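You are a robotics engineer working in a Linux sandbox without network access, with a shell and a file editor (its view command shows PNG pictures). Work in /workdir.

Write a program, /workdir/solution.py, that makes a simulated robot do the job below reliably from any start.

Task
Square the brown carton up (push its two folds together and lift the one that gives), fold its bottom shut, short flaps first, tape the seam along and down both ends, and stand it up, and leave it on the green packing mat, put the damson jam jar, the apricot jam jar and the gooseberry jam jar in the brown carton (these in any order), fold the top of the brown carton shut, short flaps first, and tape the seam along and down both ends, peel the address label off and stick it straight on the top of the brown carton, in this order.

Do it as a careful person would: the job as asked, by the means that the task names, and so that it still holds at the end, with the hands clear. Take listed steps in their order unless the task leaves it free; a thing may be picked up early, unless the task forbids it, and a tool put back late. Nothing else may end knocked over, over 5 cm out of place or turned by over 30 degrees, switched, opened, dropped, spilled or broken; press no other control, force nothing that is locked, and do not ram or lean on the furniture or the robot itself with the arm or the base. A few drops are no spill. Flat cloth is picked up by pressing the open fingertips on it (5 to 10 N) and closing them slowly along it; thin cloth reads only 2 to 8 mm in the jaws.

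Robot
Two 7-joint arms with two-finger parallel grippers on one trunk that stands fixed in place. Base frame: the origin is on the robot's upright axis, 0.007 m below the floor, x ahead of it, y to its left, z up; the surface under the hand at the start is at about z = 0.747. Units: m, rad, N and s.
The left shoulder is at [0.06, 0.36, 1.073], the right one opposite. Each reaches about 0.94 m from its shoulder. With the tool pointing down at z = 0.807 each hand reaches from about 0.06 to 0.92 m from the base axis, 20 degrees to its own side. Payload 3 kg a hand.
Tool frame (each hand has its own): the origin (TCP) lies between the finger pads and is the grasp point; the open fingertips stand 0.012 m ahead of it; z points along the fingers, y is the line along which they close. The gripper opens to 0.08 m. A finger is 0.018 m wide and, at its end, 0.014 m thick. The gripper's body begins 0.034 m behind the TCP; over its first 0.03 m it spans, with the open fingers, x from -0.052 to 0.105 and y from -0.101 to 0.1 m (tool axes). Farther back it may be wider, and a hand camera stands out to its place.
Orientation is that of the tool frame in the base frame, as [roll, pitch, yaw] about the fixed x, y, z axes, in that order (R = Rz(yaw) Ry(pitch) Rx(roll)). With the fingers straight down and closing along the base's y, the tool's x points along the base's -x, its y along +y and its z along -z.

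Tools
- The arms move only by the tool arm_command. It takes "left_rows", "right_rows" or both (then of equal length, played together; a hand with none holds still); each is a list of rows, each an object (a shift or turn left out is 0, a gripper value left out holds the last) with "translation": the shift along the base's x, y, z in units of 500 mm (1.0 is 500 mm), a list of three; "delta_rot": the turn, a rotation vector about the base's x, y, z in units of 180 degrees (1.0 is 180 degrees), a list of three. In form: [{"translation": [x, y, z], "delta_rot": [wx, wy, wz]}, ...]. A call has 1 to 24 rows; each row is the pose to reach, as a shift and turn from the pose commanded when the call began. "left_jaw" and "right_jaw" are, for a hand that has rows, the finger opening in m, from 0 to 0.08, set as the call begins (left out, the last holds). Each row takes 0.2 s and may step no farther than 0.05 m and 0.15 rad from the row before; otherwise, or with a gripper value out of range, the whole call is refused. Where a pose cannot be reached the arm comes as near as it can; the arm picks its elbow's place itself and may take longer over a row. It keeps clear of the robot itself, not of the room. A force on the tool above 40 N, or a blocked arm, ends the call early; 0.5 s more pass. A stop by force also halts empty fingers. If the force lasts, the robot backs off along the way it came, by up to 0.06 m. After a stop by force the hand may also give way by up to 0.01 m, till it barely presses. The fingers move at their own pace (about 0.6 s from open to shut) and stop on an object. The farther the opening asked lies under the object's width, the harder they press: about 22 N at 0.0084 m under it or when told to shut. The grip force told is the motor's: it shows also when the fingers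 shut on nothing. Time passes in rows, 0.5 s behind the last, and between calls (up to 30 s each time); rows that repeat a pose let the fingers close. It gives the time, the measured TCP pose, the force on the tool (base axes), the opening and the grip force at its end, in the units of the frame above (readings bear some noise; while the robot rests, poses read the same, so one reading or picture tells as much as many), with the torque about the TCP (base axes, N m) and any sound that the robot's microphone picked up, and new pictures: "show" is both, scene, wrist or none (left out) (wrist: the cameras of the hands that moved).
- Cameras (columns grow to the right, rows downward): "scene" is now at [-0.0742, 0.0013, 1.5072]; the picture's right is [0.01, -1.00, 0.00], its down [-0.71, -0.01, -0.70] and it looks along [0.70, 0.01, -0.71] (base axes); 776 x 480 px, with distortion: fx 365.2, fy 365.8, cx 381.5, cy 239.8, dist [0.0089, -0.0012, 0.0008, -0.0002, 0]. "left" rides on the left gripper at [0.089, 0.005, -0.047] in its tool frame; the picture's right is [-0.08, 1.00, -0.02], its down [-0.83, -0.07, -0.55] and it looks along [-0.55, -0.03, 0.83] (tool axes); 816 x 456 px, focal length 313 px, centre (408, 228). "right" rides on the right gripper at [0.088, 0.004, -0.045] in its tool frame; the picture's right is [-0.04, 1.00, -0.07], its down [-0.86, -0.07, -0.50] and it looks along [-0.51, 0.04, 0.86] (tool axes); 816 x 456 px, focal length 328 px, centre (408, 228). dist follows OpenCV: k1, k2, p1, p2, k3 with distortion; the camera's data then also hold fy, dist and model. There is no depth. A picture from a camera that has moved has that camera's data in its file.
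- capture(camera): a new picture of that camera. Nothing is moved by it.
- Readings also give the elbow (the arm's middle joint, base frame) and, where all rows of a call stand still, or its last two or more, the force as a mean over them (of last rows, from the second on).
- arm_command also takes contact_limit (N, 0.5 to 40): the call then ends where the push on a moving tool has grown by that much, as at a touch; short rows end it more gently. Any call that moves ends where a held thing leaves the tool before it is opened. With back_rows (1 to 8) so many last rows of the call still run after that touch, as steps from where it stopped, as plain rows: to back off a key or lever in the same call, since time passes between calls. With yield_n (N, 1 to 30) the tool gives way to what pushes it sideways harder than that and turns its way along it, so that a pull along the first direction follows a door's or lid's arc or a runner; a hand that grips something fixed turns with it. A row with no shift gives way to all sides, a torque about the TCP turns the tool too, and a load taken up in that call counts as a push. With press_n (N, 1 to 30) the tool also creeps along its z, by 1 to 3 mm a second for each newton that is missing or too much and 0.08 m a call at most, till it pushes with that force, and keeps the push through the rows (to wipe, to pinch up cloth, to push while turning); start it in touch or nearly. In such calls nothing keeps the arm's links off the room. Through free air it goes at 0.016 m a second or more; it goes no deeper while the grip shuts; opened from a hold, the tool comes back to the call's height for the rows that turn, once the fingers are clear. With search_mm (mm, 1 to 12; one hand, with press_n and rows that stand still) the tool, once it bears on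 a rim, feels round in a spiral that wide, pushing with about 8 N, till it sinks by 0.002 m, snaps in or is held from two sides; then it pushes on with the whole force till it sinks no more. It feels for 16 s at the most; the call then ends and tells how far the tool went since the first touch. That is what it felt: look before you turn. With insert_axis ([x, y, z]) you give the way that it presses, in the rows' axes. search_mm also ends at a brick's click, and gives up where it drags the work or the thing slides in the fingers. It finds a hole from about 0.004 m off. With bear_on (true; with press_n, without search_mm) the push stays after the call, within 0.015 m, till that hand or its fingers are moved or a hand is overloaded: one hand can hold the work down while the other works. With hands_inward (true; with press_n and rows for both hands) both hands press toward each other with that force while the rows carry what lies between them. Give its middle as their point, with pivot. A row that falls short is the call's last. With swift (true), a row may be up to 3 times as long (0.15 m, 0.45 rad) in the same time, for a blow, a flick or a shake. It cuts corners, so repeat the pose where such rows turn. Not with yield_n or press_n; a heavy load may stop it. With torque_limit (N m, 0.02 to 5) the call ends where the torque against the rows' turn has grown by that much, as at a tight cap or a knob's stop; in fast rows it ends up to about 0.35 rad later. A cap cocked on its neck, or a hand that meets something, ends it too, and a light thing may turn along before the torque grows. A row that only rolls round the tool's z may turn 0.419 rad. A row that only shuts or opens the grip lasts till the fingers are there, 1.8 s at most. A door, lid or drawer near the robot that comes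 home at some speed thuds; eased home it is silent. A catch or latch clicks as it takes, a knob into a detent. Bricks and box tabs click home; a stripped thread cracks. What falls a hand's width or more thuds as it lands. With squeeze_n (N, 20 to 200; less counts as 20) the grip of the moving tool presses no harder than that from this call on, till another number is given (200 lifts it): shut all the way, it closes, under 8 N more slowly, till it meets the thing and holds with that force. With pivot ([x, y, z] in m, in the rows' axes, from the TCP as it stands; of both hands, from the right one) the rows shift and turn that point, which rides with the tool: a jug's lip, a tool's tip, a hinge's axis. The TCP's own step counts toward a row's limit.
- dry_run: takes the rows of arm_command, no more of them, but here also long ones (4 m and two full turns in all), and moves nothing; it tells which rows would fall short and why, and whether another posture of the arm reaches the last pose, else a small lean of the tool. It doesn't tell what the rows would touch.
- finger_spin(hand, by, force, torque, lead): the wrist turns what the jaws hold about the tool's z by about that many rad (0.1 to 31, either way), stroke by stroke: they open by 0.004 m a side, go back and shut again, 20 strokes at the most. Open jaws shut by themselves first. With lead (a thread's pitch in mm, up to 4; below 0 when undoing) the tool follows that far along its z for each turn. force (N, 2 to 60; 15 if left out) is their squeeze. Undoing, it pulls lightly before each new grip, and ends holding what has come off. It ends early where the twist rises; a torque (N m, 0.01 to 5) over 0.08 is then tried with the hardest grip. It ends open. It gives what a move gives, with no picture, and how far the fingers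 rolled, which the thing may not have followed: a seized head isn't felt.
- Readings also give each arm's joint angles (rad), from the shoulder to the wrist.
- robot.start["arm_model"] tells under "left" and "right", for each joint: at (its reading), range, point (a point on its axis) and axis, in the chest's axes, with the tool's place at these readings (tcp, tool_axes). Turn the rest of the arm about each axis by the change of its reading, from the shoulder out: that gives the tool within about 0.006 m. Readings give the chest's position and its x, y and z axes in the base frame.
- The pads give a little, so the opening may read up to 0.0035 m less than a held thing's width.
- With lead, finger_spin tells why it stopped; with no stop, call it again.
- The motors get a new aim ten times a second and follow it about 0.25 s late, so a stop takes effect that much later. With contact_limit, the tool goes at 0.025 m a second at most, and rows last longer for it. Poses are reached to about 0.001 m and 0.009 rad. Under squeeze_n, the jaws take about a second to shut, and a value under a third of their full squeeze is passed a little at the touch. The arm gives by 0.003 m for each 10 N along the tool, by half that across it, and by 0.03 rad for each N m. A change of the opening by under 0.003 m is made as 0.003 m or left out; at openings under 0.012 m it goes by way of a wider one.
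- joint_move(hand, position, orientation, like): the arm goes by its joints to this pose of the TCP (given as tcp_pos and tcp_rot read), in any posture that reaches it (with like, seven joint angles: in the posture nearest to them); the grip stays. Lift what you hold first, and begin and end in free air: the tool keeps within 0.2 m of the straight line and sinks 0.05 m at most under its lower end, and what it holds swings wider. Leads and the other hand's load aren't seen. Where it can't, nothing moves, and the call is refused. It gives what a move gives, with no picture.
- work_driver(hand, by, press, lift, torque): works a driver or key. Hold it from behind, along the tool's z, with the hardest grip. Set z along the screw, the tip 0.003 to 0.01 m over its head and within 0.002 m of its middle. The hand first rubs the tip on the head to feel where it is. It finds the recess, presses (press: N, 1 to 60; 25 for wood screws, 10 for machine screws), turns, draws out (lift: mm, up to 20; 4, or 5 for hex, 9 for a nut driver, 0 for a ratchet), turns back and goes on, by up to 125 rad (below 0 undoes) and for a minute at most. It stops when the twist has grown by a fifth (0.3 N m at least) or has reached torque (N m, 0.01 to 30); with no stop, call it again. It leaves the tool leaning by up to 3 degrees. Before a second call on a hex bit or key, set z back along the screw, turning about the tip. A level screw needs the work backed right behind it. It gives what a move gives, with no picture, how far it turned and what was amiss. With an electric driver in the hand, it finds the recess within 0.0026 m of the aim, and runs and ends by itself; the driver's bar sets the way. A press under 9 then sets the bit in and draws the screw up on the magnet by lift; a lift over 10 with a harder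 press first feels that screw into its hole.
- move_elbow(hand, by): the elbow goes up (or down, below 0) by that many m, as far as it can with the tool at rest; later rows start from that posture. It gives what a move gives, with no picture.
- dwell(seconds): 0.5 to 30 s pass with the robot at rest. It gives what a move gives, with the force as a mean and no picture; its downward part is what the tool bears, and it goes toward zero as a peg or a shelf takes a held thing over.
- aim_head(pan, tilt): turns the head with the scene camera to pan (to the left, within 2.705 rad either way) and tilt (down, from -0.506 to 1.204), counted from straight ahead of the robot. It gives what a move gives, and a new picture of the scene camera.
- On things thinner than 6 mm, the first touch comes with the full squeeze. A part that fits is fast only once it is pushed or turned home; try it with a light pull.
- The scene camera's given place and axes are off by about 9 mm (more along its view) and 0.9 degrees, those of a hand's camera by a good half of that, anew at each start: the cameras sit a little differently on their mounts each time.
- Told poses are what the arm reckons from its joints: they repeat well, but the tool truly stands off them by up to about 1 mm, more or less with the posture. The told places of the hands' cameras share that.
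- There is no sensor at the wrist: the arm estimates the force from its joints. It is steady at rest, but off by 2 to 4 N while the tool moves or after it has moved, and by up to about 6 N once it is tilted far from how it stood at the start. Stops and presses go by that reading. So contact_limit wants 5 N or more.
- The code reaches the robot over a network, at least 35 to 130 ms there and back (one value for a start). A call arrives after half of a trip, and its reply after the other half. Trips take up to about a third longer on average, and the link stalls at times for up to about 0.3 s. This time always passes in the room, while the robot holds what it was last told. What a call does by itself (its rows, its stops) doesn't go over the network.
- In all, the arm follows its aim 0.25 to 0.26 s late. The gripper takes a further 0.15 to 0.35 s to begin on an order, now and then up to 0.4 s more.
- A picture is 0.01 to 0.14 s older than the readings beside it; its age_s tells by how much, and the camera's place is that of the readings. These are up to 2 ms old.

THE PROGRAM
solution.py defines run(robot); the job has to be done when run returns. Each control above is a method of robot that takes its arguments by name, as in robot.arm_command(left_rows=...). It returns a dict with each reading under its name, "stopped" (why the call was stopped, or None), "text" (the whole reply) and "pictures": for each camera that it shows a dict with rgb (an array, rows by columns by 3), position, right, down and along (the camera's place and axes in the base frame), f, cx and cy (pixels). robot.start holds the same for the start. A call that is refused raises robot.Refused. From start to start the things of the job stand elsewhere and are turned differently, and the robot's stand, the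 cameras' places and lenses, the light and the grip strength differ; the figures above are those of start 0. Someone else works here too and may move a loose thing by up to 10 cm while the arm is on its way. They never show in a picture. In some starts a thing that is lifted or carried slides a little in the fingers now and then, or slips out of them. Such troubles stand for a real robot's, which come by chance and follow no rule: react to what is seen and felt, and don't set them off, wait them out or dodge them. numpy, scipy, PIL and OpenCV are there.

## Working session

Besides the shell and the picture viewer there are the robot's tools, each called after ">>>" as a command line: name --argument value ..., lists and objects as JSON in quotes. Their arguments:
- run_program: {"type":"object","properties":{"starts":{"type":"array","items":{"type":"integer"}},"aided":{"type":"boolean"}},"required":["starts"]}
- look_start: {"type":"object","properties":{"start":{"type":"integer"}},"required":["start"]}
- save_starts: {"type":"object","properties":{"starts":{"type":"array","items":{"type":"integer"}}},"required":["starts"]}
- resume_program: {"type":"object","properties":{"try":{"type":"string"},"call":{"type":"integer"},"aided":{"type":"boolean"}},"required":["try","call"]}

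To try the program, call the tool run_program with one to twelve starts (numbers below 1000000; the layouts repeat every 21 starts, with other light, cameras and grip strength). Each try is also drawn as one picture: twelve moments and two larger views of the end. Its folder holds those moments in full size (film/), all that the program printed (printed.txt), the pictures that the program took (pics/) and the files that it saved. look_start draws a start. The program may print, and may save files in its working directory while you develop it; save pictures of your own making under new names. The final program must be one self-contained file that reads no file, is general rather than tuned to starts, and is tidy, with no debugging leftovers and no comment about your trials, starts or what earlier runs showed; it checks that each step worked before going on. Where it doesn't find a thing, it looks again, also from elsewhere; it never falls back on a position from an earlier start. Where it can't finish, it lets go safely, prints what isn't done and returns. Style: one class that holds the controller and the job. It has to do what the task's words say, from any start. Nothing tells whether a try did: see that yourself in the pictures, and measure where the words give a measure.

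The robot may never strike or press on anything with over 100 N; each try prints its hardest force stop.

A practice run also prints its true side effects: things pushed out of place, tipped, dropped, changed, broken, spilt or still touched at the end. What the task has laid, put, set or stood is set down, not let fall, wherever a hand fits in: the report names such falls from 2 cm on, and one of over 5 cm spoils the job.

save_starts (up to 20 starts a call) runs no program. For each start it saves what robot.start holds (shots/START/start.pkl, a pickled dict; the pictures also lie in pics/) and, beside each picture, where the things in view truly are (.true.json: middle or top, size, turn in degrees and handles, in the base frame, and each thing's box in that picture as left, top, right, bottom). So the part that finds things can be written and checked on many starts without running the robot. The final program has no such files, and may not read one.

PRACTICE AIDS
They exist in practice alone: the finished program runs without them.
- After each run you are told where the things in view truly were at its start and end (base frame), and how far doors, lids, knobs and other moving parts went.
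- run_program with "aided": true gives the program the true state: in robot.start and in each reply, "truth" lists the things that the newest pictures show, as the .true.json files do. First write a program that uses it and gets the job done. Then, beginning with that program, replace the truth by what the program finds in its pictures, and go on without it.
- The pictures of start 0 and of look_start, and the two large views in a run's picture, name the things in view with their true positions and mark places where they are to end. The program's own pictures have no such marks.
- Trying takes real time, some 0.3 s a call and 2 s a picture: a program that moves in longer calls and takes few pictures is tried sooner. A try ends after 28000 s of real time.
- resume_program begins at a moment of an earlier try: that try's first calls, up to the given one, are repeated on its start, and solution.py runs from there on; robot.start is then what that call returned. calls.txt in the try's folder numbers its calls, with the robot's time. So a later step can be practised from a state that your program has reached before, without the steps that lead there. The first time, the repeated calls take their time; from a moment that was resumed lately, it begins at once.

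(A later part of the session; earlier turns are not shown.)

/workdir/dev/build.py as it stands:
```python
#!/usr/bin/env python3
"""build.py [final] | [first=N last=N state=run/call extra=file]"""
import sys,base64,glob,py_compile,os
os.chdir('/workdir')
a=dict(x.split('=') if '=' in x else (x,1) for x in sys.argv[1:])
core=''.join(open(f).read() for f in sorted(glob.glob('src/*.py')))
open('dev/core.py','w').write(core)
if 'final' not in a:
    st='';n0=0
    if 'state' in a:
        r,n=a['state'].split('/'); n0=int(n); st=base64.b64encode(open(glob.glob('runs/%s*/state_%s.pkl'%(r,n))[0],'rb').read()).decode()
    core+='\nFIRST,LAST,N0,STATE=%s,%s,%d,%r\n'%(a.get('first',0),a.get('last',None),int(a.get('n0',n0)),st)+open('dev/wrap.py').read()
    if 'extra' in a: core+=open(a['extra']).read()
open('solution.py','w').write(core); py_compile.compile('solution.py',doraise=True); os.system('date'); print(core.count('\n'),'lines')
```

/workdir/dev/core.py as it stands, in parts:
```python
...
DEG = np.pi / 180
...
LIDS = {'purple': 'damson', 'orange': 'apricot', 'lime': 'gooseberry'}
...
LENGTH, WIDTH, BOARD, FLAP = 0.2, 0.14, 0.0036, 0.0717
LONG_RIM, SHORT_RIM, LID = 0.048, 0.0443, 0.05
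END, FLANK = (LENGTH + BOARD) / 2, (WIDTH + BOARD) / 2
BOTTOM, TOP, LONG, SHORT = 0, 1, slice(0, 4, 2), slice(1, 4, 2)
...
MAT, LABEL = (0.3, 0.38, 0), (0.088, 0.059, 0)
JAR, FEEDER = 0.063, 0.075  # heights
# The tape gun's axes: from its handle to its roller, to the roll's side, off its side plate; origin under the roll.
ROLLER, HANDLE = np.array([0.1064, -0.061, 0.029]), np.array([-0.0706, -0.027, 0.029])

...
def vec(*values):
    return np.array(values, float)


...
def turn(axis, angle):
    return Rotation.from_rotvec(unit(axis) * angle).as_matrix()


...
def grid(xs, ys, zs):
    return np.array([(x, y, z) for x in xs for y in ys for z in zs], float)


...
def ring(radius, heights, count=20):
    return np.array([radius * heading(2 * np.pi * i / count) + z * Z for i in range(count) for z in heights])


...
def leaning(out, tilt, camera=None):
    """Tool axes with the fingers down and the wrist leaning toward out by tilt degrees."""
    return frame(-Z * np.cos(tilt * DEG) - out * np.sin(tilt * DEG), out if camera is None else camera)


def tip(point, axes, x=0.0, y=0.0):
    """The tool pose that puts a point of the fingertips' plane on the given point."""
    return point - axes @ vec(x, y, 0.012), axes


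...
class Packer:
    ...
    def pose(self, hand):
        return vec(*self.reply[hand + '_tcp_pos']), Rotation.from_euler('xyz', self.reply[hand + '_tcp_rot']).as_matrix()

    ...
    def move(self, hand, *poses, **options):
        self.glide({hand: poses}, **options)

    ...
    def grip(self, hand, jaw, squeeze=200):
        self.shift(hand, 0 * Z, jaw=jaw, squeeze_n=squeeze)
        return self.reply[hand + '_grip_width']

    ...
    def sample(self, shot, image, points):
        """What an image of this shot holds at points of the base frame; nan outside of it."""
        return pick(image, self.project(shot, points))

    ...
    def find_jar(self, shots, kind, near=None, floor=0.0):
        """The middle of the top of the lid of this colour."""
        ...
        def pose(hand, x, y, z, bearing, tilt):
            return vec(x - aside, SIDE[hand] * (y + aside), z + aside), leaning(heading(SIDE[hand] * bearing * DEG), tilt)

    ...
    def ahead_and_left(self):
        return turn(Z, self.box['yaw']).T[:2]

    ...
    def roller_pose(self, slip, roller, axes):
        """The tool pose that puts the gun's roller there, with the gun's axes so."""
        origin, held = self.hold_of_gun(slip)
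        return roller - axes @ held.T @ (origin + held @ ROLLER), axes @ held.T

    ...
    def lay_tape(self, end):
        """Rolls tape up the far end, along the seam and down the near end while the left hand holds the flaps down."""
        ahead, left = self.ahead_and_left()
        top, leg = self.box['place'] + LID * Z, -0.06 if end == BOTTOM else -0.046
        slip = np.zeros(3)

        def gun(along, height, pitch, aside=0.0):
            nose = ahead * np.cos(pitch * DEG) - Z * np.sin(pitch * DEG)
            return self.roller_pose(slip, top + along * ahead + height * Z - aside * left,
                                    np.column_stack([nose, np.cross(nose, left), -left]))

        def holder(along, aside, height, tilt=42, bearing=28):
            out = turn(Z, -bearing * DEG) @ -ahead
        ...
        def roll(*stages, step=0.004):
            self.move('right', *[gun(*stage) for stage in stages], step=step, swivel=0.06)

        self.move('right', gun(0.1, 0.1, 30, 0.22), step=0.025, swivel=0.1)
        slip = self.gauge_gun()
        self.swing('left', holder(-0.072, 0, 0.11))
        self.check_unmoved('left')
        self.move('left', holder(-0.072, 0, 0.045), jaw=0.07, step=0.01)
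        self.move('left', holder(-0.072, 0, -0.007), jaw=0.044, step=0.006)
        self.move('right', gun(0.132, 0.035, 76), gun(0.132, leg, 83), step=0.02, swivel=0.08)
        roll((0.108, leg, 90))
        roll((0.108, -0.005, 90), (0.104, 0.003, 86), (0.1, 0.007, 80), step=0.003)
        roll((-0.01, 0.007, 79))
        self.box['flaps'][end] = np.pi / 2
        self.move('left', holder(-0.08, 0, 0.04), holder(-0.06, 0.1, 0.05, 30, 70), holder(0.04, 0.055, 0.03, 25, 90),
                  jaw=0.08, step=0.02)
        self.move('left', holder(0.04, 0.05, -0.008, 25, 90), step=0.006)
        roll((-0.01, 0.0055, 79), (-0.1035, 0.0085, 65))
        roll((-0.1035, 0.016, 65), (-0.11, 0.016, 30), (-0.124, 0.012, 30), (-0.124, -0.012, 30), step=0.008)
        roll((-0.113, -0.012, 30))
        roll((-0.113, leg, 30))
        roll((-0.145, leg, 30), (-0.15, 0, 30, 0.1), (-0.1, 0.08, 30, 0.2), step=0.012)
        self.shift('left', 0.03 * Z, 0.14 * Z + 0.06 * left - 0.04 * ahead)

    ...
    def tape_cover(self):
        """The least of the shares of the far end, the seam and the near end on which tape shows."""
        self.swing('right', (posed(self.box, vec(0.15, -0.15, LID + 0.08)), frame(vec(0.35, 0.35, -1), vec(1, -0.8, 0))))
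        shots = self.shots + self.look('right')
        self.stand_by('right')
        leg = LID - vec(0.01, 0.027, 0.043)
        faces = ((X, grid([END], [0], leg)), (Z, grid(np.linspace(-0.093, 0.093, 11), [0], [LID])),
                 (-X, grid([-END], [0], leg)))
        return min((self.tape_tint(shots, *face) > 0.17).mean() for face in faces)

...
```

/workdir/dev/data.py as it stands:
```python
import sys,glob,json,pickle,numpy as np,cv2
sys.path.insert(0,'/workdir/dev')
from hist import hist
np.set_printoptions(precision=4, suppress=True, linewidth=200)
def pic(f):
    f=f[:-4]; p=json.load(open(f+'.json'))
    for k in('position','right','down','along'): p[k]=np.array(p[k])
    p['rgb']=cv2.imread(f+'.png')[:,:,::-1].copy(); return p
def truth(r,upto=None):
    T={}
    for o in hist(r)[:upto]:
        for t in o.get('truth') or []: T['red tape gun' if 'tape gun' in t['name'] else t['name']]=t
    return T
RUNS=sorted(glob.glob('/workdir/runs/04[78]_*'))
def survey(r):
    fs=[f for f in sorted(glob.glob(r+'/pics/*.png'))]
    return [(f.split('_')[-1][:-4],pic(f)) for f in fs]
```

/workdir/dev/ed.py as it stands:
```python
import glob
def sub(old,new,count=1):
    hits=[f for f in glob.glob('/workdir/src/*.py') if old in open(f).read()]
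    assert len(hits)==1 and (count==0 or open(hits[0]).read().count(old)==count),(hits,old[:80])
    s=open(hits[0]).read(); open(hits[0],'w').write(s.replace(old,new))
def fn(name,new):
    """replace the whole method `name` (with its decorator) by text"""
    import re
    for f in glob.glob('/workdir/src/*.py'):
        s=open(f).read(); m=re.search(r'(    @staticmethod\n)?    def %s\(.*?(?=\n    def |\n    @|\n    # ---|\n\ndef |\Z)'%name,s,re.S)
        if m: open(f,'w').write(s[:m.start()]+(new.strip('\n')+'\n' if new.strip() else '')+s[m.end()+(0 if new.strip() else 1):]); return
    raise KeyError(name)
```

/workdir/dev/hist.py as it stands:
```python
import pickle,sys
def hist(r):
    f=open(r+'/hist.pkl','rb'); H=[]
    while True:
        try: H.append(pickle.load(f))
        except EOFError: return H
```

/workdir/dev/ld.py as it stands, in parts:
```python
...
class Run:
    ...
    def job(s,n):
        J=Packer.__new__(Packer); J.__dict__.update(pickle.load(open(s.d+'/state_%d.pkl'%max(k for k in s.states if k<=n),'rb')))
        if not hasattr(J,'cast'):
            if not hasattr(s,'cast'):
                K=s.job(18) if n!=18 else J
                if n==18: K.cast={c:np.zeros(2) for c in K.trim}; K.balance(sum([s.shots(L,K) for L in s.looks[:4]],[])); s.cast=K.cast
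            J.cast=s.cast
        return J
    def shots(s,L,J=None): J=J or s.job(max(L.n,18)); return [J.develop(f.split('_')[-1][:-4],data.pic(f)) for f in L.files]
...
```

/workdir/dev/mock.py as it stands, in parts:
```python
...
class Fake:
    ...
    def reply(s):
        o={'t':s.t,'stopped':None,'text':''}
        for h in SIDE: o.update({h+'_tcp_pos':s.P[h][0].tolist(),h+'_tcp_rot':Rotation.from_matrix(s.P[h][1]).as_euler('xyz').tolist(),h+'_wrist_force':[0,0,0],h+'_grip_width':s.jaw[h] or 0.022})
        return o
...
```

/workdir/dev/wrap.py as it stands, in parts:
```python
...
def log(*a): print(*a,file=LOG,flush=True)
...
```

```bash
cd /workdir; grep TRY runs/054_start0/log.txt; cd dev; cat > t_jar.py <<'E'
from ld import *
import warnings; warnings.simplefilter('ignore')
def cases(pats):
  for r in pats:
    for d in sorted(glob.glob('/workdir/runs/'+r)):
        R=Run(d); done=set()
        for L in R.looks:
            if L.who not in('home_in','jar_is_in'): continue
            p=vec(*L.reply['right_tcp_pos']); ts=[(np.linalg.norm(vec(*t['centre'])[:2]-p[:2]),k,t) for k,n in LIDS.items() for a,t in L.T.items() if n in a]
            if not ts or min(ts)[0]>0.04 or 'right' not in L.files[0]: continue
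            _,k,t=min(ts); key=(k,L.who,tuple(np.round(t['centre'],2)))
            if key in done: continue
            done.add(key); J=R.job(L.n); yield R,L,J,R.shots(L,J),k,t,p
if __name__=='__main__':
    last=None
    for R,L,J,sh,k,t,p in cases([a for a in sys.argv[1:] if a!='hue']):
        fl=0 if L.who=='home_in' else 2*BOARD
        if R.name!=last: print('\n'+R.name,end=': '); last=R.name
        if 'hue' in sys.argv:
            c=vec(*t['centre'])+0.031*Z; print(k,*[np.nanmedian(J.sample(sh[0],sh[0].hue,c+ring(r,[0])),0).round(2) for r in((0.012,0.036) if fl else (0.012,))],end=' | '); continue
        j=J.find_jar(sh,k,p,fl)
        print(k[0]+('IN' if fl else ''),None if j is None else '%s %.2f %.2f'%(((j['place']-t['centre'])*1000).round()[:2].astype(int),j['score'],j['match']),end=' | ')
E
python t_jar.py hue '050_start8' '051*' '052*'
```

```text
TRY 0.1 92 0.04 22.0 [-1 -4]| -0.67 22.6 [ 3 -4]  rip| -0.45 22.9 [ 1 -5]  rip| -0.48 22.9 [ 2 -5]  rip| 0.35 22.0 [ 0 -4]  snap|
TRY 0.098 90 0.18 22.0 [ 0 -5]| -0.59 22.9 [ 3 -5]  rip| -0.43 22.9 [ 3 -5]  rip| -0.33 22.9 [ 4 -5]  rip| 0.28 22.0 [-1 -4]  snap|
TRY 0.094 90 0.11 22.0 [-1 -3]| -0.66 23.2 [ 5 -4]  rip| -0.49 23.2 [ 3 -4]  rip| -0.57 23.2 [ 2 -4]  rip| 0.15 22.0 [-1 -4]  snap|
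TRY 0.1 88 0.28 22.0 [-1 -5]| -0.65 22.6 [ 4 -4]  rip| -0.75 22.6 [ 1 -5]  rip| -0.50 22.6 [ 2 -5]  rip| 0.32 22.0 [-1 -4]  snap|
TRY 0.17 22.0 [-1 -4]| -0.82 22.9 [ 3 -5]  rip| -0.24 22.6 [ 1 -3]| -0.39 27.6 [0 4]  rip| -0.44 27.6 [1 5]  rip|
TRY 0.07 23.9 [0 0]  snap, rip| 0.26 22.0 [-2 -4]  rip|
TRY 0.11 38 -0.012 0.41 22.0 [-1 -3]| 0.79 22.9 [-4 -6]  rip| 0.63 23.2 [-3 -4]| 0.52 23.2 [-2 -3]  rip| 0.44 23.2 [ 0 -7]  snap|
TRY 0.107 38 -0.012 0.35 23.2 [-2 -3]| 0.73 23.2 [-6 -3]  rip| 0.69 23.6 [-4 -2]  rip| 0.67 23.6 [-3 -3]| 0.23 23.6 [-1 -4]  snap|
TRY 0.108 43 -0.012 0.07 23.6 [-1 -4]| 0.26 23.6 [-1 -4]| 0.26 23.6 [-2 -3]| 0.24 23.6 [ 0 -4]| 0.21 23.6 [ 0 -4]|
TRY 0.108 38 -0.007 0.26 23.6 [-2 -2]| 0.40 23.6 [-2 -3]  rip| 0.48 23.6 [-3 -3]| 0.38 23.6 [-2 -3]| 0.35 23.6 [-1 -5]  snap|
TRY 0.108 38 -0.004 0.33 23.6 [-2 -3]| 0.52 23.6 [-1 -4]  rip| 0.49 23.6 [-2 -3]| 0.37 23.9 [ 0 -4]| 0.30 23.9 [-2 -3]  snap|
TRY 0.11 30 -0.012 0.15 23.9 [-1 -4]| 0.44 23.9 [-2 -1]| 0.47 23.6 [-2 -4]| 0.49 23.6 [-1 -2]| 0.33 23.6 [-2 -3]|

050_start8: orange [0.49 1.11] | lime [-0.52  0.55] | purple [ 0.4  -0.58] | 
051_start0: purple [ 0.18 -0.26] | purple [ 0.36 -0.5 ] [0.22 0.29] | orange [0.43 0.35] | 
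052_start0: orange [0.57 0.66] | purple [ 0.35 -0.5 ] | lime [-0.46  0.64] | 
052_start14: orange [0.5  0.76] | purple [ 0.39 -0.52] | lime [-0.43  0.5 ] | purple [ 0.13 -0.16] | 
052_start20: purple [ 0.35 -0.57] | orange [0.62 0.85] | lime [-0.54  0.61] | 
052_start5: orange [0.54 0.77] | purple [ 0.36 -0.64] | lime [-0.54  0.63] | purple [ 0.08 -0.23] | purple [ 0.38 -0.63] [0.27 0.41] | orange [0.12 0.12] | orange [0.63 0.71] [0.29 0.42] | orange [0.65 0.75] | 
```

```bash
cd /workdir/dev && python - <<'E'
from ed import *
sub("top, leg = self.box['place'] + LID * Z, -0.06 if end == BOTTOM else -0.046\n        slip = np.zeros(3)","top, slip = self.box['place'] + LID * Z, np.zeros(3)")
sub("""        self.move('right', gun(0.132, 0.035, 76), gun(0.132, leg, 83), step=0.02, swivel=0.08)
        roll((0.108, leg, 90))
        roll((0.108, -0.005, 90), (0.104, 0.003, 86), (0.1, 0.007, 80), step=0.003)
""","""        self.move('right', gun(0.132, 0.035, 76), gun(0.128, -LEG[-1], 84), step=0.02, swivel=0.08)
        for depth in LEG[::-1]:
            roll((0.115, -depth, 88), (0.101, -depth, 88))
        roll((0.117, 0, 86), (0.112, 0.014, 82), (0.096, 0.014, 80), (0.096, 0.007, 80))
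""")
sub("""        roll((-0.01, 0.0055, 79), (-0.1035, 0.0085, 65))
        roll((-0.1035, 0.016, 65), (-0.11, 0.016, 30), (-0.124, 0.012, 30), (-0.124, -0.012, 30), step=0.008)
        roll((-0.113, -0.012, 30))
        roll((-0.113, leg, 30))
        roll((-0.145, leg, 30),""","""        roll((-0.01, 0.0055, 79), (-0.1, 0.0085, 65))
        roll((-0.1, 0.016, 65), (-0.11, 0.016, 30), (-0.124, 0.012, 30), step=0.008)
        for depth in LEG:
            roll((-0.122, 0.012 - depth, 30), (-0.122, -depth, 30), (-0.112, -depth, 30))
        roll((-0.145, -LEG[-1], 30),""")
sub("holder(-0.072, 0, -0.007)","holder(-0.072, 0, -0.0078)")
sub("""        leg = LID - vec(0.01, 0.027, 0.043)
        faces = ((X, grid([END], [0], leg)), (Z, grid(np.linspace(-0.093, 0.093, 11), [0], [LID])),
                 (-X, grid([-END], [0], leg)))""","""        faces = ((X, grid([END], [0], LID - LEG)), (Z, grid(np.linspace(-0.093, 0.093, 11), [0], [LID])),
                 (-X, grid([-END], [0], LID - LEG)))""")
sub("JAR, FEEDER = 0.063, 0.075  # heights\n","JAR, FEEDER = 0.063, 0.075  # heights\nLEG = np.array([0.012, 0.027, 0.044])  # how far down the carton's ends the tape is pressed on\n")
E
cat > x2.py <<'E'

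def custom(d):
    ahead,left=d.ahead_and_left(); top=d.box['place']+LID*Z; slip=vec(0.002,0,0.022)
    def gun(along,height,pitch,aside=0.0):
        nose=ahead*np.cos(pitch*DEG)-Z*np.sin(pitch*DEG)
        return d.roller_pose(slip,top+along*ahead+height*Z-aside*left,np.column_stack([nose,np.cross(nose,left),-left]))
    def go(*st,step=0.004):
        d.move('right',*[gun(*s) for s in st],step=step,swivel=0.06); o=d.reply
        return '%.2f %.1f %s%s|'%(o['right_moment'][1],o['right_grip_width']*1000,np.round(o['right_wrist_force'])[::2].astype(int),' '+o['text'].split('heard:')[1].split('\n')[0] if 'heard:' in o['text'] else '')
    d.grip('right',0,squeeze=20)
    for x,p in ((0.107,88),(0.104,88),(0.101,88),(0.101,86),(0.101,88)):
        out=[go((0.115,-h,p),(x,-h,p)) for h in LEG[::-1]]
        out.append(go((0.13,-0.006,p),(0.13,0,85,0.13),(0.13,0,85),(0.128,-0.044,84),step=0.02))
        log('TRY',x,p,d.reply['right_gripper_force'],*out)
    x,p=0.101,88
    log('TRY',*[go((0.115,-h,p),(x,-h,p)) for h in LEG[::-1]],go((0.117, 0, 86), (0.112, 0.014, 82), (0.096, 0.014, 80), (0.096, 0.007, 80)),go((0.01,0.007,79)),go((-0.01,0.007,79)))
    def holder(along, aside, height, tilt=42, bearing=28):
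        out = turn(Z, -bearing * DEG) @ -ahead
        return tip(top + along * ahead + aside * left + height * Z, leaning(out, tilt), 0.0085)
    d.move('left', holder(-0.08, 0, 0.04), holder(-0.06, 0.1, 0.05, 30, 70), holder(0.04, 0.055, 0.03, 25, 90),jaw=0.08, step=0.02)
    d.aim['left']=d.pose('left'); d.move('left', holder(0.04, 0.05, -0.008, 25, 90), step=0.006)
    log('TRY',go((-0.01, 0.0055, 79), (-0.1, 0.0085, 65)),go((-0.1, 0.016, 65), (-0.11, 0.016, 30), (-0.124, 0.012, 30), step=0.008))
    for x,p in ((0.112,30),(0.114,30),(0.11,30),(0.112,30)):
        out=[go((-0.122,0.012-h,p),(-0.122,-h,p),(-x,-h,p)) for h in LEG]
        out.append(go((-0.135,-0.04,p),(-0.135,0,p,0.13),(-0.135,0,p),step=0.02))
        log('TRY',x,p,*out)
E
python build.py state=052_start0/187 n0=208 extra=dev/x2.py
```

```text
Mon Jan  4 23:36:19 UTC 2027
1425 lines
```

>>> resume_program --try "052_start0" --call 208

```text
start 0: the program ran to its end; ended at 477 s after 48 calls; force stops 0; side effects: jam carton front bottom is still touched; jam gun is still touched; picture: runs/055_start0/film.png
truly, at the start (base frame, m): brown carton middle [0.743, -0.018, 0.749], turned -99.0 degrees; green packing mat top [0.713, -0.044, 0.747], turned -95.0 degrees; damson jam jar middle [0.518, -0.104, 0.779], turned 65.0 degrees; brown carton inside top [0.701, -0.011, 0.82], turned -99.0 degrees; apricot jam jar middle [0.553, -0.331, 0.779], turned 151.0 degrees; gooseberry jam jar middle [0.771, -0.297, 0.779], turned -94.0 degrees; address label middle [0.778, 0.288, 0.822], turned -85.0 degrees; brown carton right bottom flap middle [0.636, -0.173, 0.751], turned to -0.0 degrees (shut 90.0, open 0.0); brown carton back bottom flap middle [0.637, -0.142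, 0.757], turned to 0.0 degrees (shut 90.0, open 0.0); brown carton right wall middle [0.715, -0.186, 0.751], turned to 2.0 degrees (shut 90.0, open 0.0); brown carton back wall middle [0.72, -0.156, 0.757], turned to 178.0 degrees (shut 90.0, open 0.0); brown carton left bottom flap middle [0.669, 0.025, 0.755], turned to 0.0 degrees (shut 90.0, open 0.0); label feeder middle [0.818, 0.292, 0.784], turned -85.0 degrees; brown carton front bottom flap middle [0.66, -0.004, 0.749], turned to 0.0 degrees (shut 90.0, open 0.0); brown carton left wall middle [0.748, 0.012, 0.755], turned to 2.0 degrees (shut 90.0, open 0.0); brown carton back top flap middle [0.803, -0.17, 0.757], turned to 0.0 degrees (shut 90.0, open 0.0)
truly, at the end (base frame, m): brown carton middle [0.686, 0.014, 0.866], turned -168.0 degrees; damson jam jar middle [0.52, -0.645, 0.779], turned 65.0 degrees; brown carton inside top [0.701, -0.056, 0.908], turned -168.0 degrees; apricot jam jar middle [0.6, -0.652, 0.779], turned 151.0 degrees; gooseberry jam jar middle [0.68, -0.659, 0.779], turned -94.0 degrees; address label middle [0.778, 0.288, 0.822], turned -85.0 degrees; brown carton front bottom flap middle [0.693, -0.02, 0.914], turned to 90.4 degrees (shut 90.0, open 0.0); red tape gun middle [0.454, -0.073, 1.025], turned -5.0 degrees; brown carton back bottom flap middle [0.715, -0.09, 0.914], turned to 90.3 degrees (shut 90.0, open 0.0); brown carton right bottom flap middle [0.639, -0.067, 0.909], turned to 91.4 degrees (shut 90.0, open 0.0); brown carton back wall middle [0.723, -0.125, 0.866], turned to 87.4 degrees (shut 90.0, open 0.0); brown carton right wall middle [0.605, -0.077, 0.866], turned to 92.6 degrees (shut 90.0, open 0.0); brown carton front top flap middle [0.685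, 0.017, 0.782], turned to -4.4 degrees (shut 90.0, open 0.0); brown carton right top flap middle [0.605, -0.077, 0.786], turned to 0.2 degrees (shut 90.0, open 0.0); leaflet middle [1.016, -0.114, 0.88], turned -80.0 degrees; label feeder middle [0.818, 0.292, 0.784], turned -85.0 degrees
truly, parts that move: brown carton right bottom flap turns from 90 (shut) to 0 (open) degrees: -0 at the start, -0 to 91.4 on the way, 91.4 at the end; brown carton back bottom flap turns from 90 (shut) to 0 (open) degrees: 0 at the start, 0 to 90.4 on the way, 90.3 at the end; brown carton right wall turns from 90 (shut) to 0 (open) degrees: 2 at the start, 2 to 92.6 on the way, 92.6 at the end; brown carton back wall turns from 90 (shut) to 0 (open) degrees: 178 at the start, 87.4 to 178 on the way, 87.4 at the end; brown carton left bottom flap turns from 90 (shut) to 0 (open) degrees: 0 at the start, 0 to 0 on the way, 0 at the end; brown carton front bottom flap turns from 90 (shut) to 0 (open) degrees: 0 at the start, 0 to 90.4 on the way, 90.4 at the end; brown carton left wall turns from 90 (shut) to 0 (open) degrees: 2 at the start, 2 to 2 on the way, 2 at the end; brown carton back top flap turns from 90 (shut) to 0 (open) degrees: 0 at the start, -0.6 to 2 on the way, 0.9 at the end
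```

```bash
cd /workdir; grep TRY runs/055_start0/log.txt
```

```text
TRY 0.107 88 22.2 -0.72 22.0 [ 2 -4]  rip| -0.58 22.0 [ 4 -3]  rip| -0.42 22.0 [ 3 -5]  rip| 0.21 22.0 [-2 -4]  snap|
TRY 0.104 88 22.0 -0.71 22.3 [ 2 -5]  rip| -0.56 22.3 [ 3 -5]  rip| -0.54 22.3 [ 2 -4]  rip| 0.07 22.0 [-1 -5]  snap|
TRY 0.101 88 22.5 -0.53 22.6 [ 4 -5]  rip| -0.55 22.6 [ 3 -5]  rip| -0.73 22.6 [ 2 -3]  rip| 0.03 22.0 [-2 -4]  snap|
TRY 0.101 86 22.1 -0.29 22.6 [ 5 -4]  rip| -0.48 22.6 [ 4 -4]  rip| -0.57 22.6 [ 3 -5]  rip| 0.02 22.0 [-2 -4]  snap|
TRY 0.101 88 22.0 -0.70 22.6 [ 3 -6]| -0.77 22.6 [ 3 -5]  rip| -0.36 22.6 [ 3 -6]| 0.10 22.0 [-2 -4]  snap|
TRY -0.69 22.6 [ 2 -4]| -0.52 22.6 [ 3 -4]  rip| -0.55 22.6 [ 3 -4]| -0.46 22.9 [ 2 -4]  rip, rip| -0.79 30.4 [-1  5]| -0.75 30.4 [-1  6]|
TRY -0.17 26.0 [0 0]| 0.18 22.0 [-4 -5]  rip|
TRY 0.112 30 -0.22 22.0 [-20  16]  rip| -0.37 23.9 [-20  11]| -0.53 26.4 [-15   6]| 0.35 24.5 [-2 -3]  snap|
TRY 0.114 30 0.33 24.5 [-1 -4]| 0.24 24.5 [-2 -5]| 0.22 24.5 [-2 -3]| 0.38 24.5 [-2 -3]|
TRY 0.11 30 0.29 24.5 [-1 -4]| 0.39 24.5 [-2 -3]| 0.41 24.5 [-1 -3]| 0.14 24.5 [-2 -4]|
TRY 0.112 30 0.42 24.5 [-2 -4]| 0.30 24.5 [-1 -2]| 0.31 23.2 [-2 -3]| 0.37 22.0 [-1 -3]|
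```

```bash
cd /workdir && wc -l src/*.py && ls dev runs 2>/dev/null | head -120
```

```text
  136 src/a_head.py
  136 src/b_move.py
  333 src/c_see.py
  689 src/d_job.py
 1294 total
dev:
__pycache__
_a.py
a_head0.py
b_see0.py
build.py
cal.pkl
core.py
data.py
e1.py
e2.py
e3.py
e4.py
e5.py
e6.py
e7.py
e8.py
e9.py
ed.py
go.sh
hist.py
k1.py
k2.py
kin2.py
lay.pkl
lay.py
ld.py
lib0.py
lib1.py
mock.py
mont.py
mq.py
off.py
plot.py
prim.py
see.sh
sum.sh
sur
t_box.py
t_jar.py
t_sur.py
track.py
v1.py
v2.py
v3.py
v4.py
v5.py
v6.py
v7.py
vt.py
wrap.py
x1.py
x2.py

runs:
003_start4
004_start11
005_start23
006_start21
007_start21
008_start21
009_start21
010_start21
011_start21
012_start21
013_start21
014_start21
015_start21
016_start21
017_start21
018_start21
019_start0
020_start0
021_start0
022_start0
023_start0
024_start0
025_start0
026_start0
027_start0
028_start0
029_start0
030_start0
031_start0
032_start0
033_start0
034_start0
035_start0
036_start0
037_start0
038_start0
039_start0
040_start0
041_start0
042_start0
043_start0
044_start0
045_start0
046_start14
046_start4
047_start42
047_start43
047_start44
047_start45
047_start46
047_start47
047_start48
047_start49
047_start50
047_start51
047_start52
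048_start53
048_start54
048_start55
048_start56
048_start57
048_start58
048_start59
048_start60
048_start61
```

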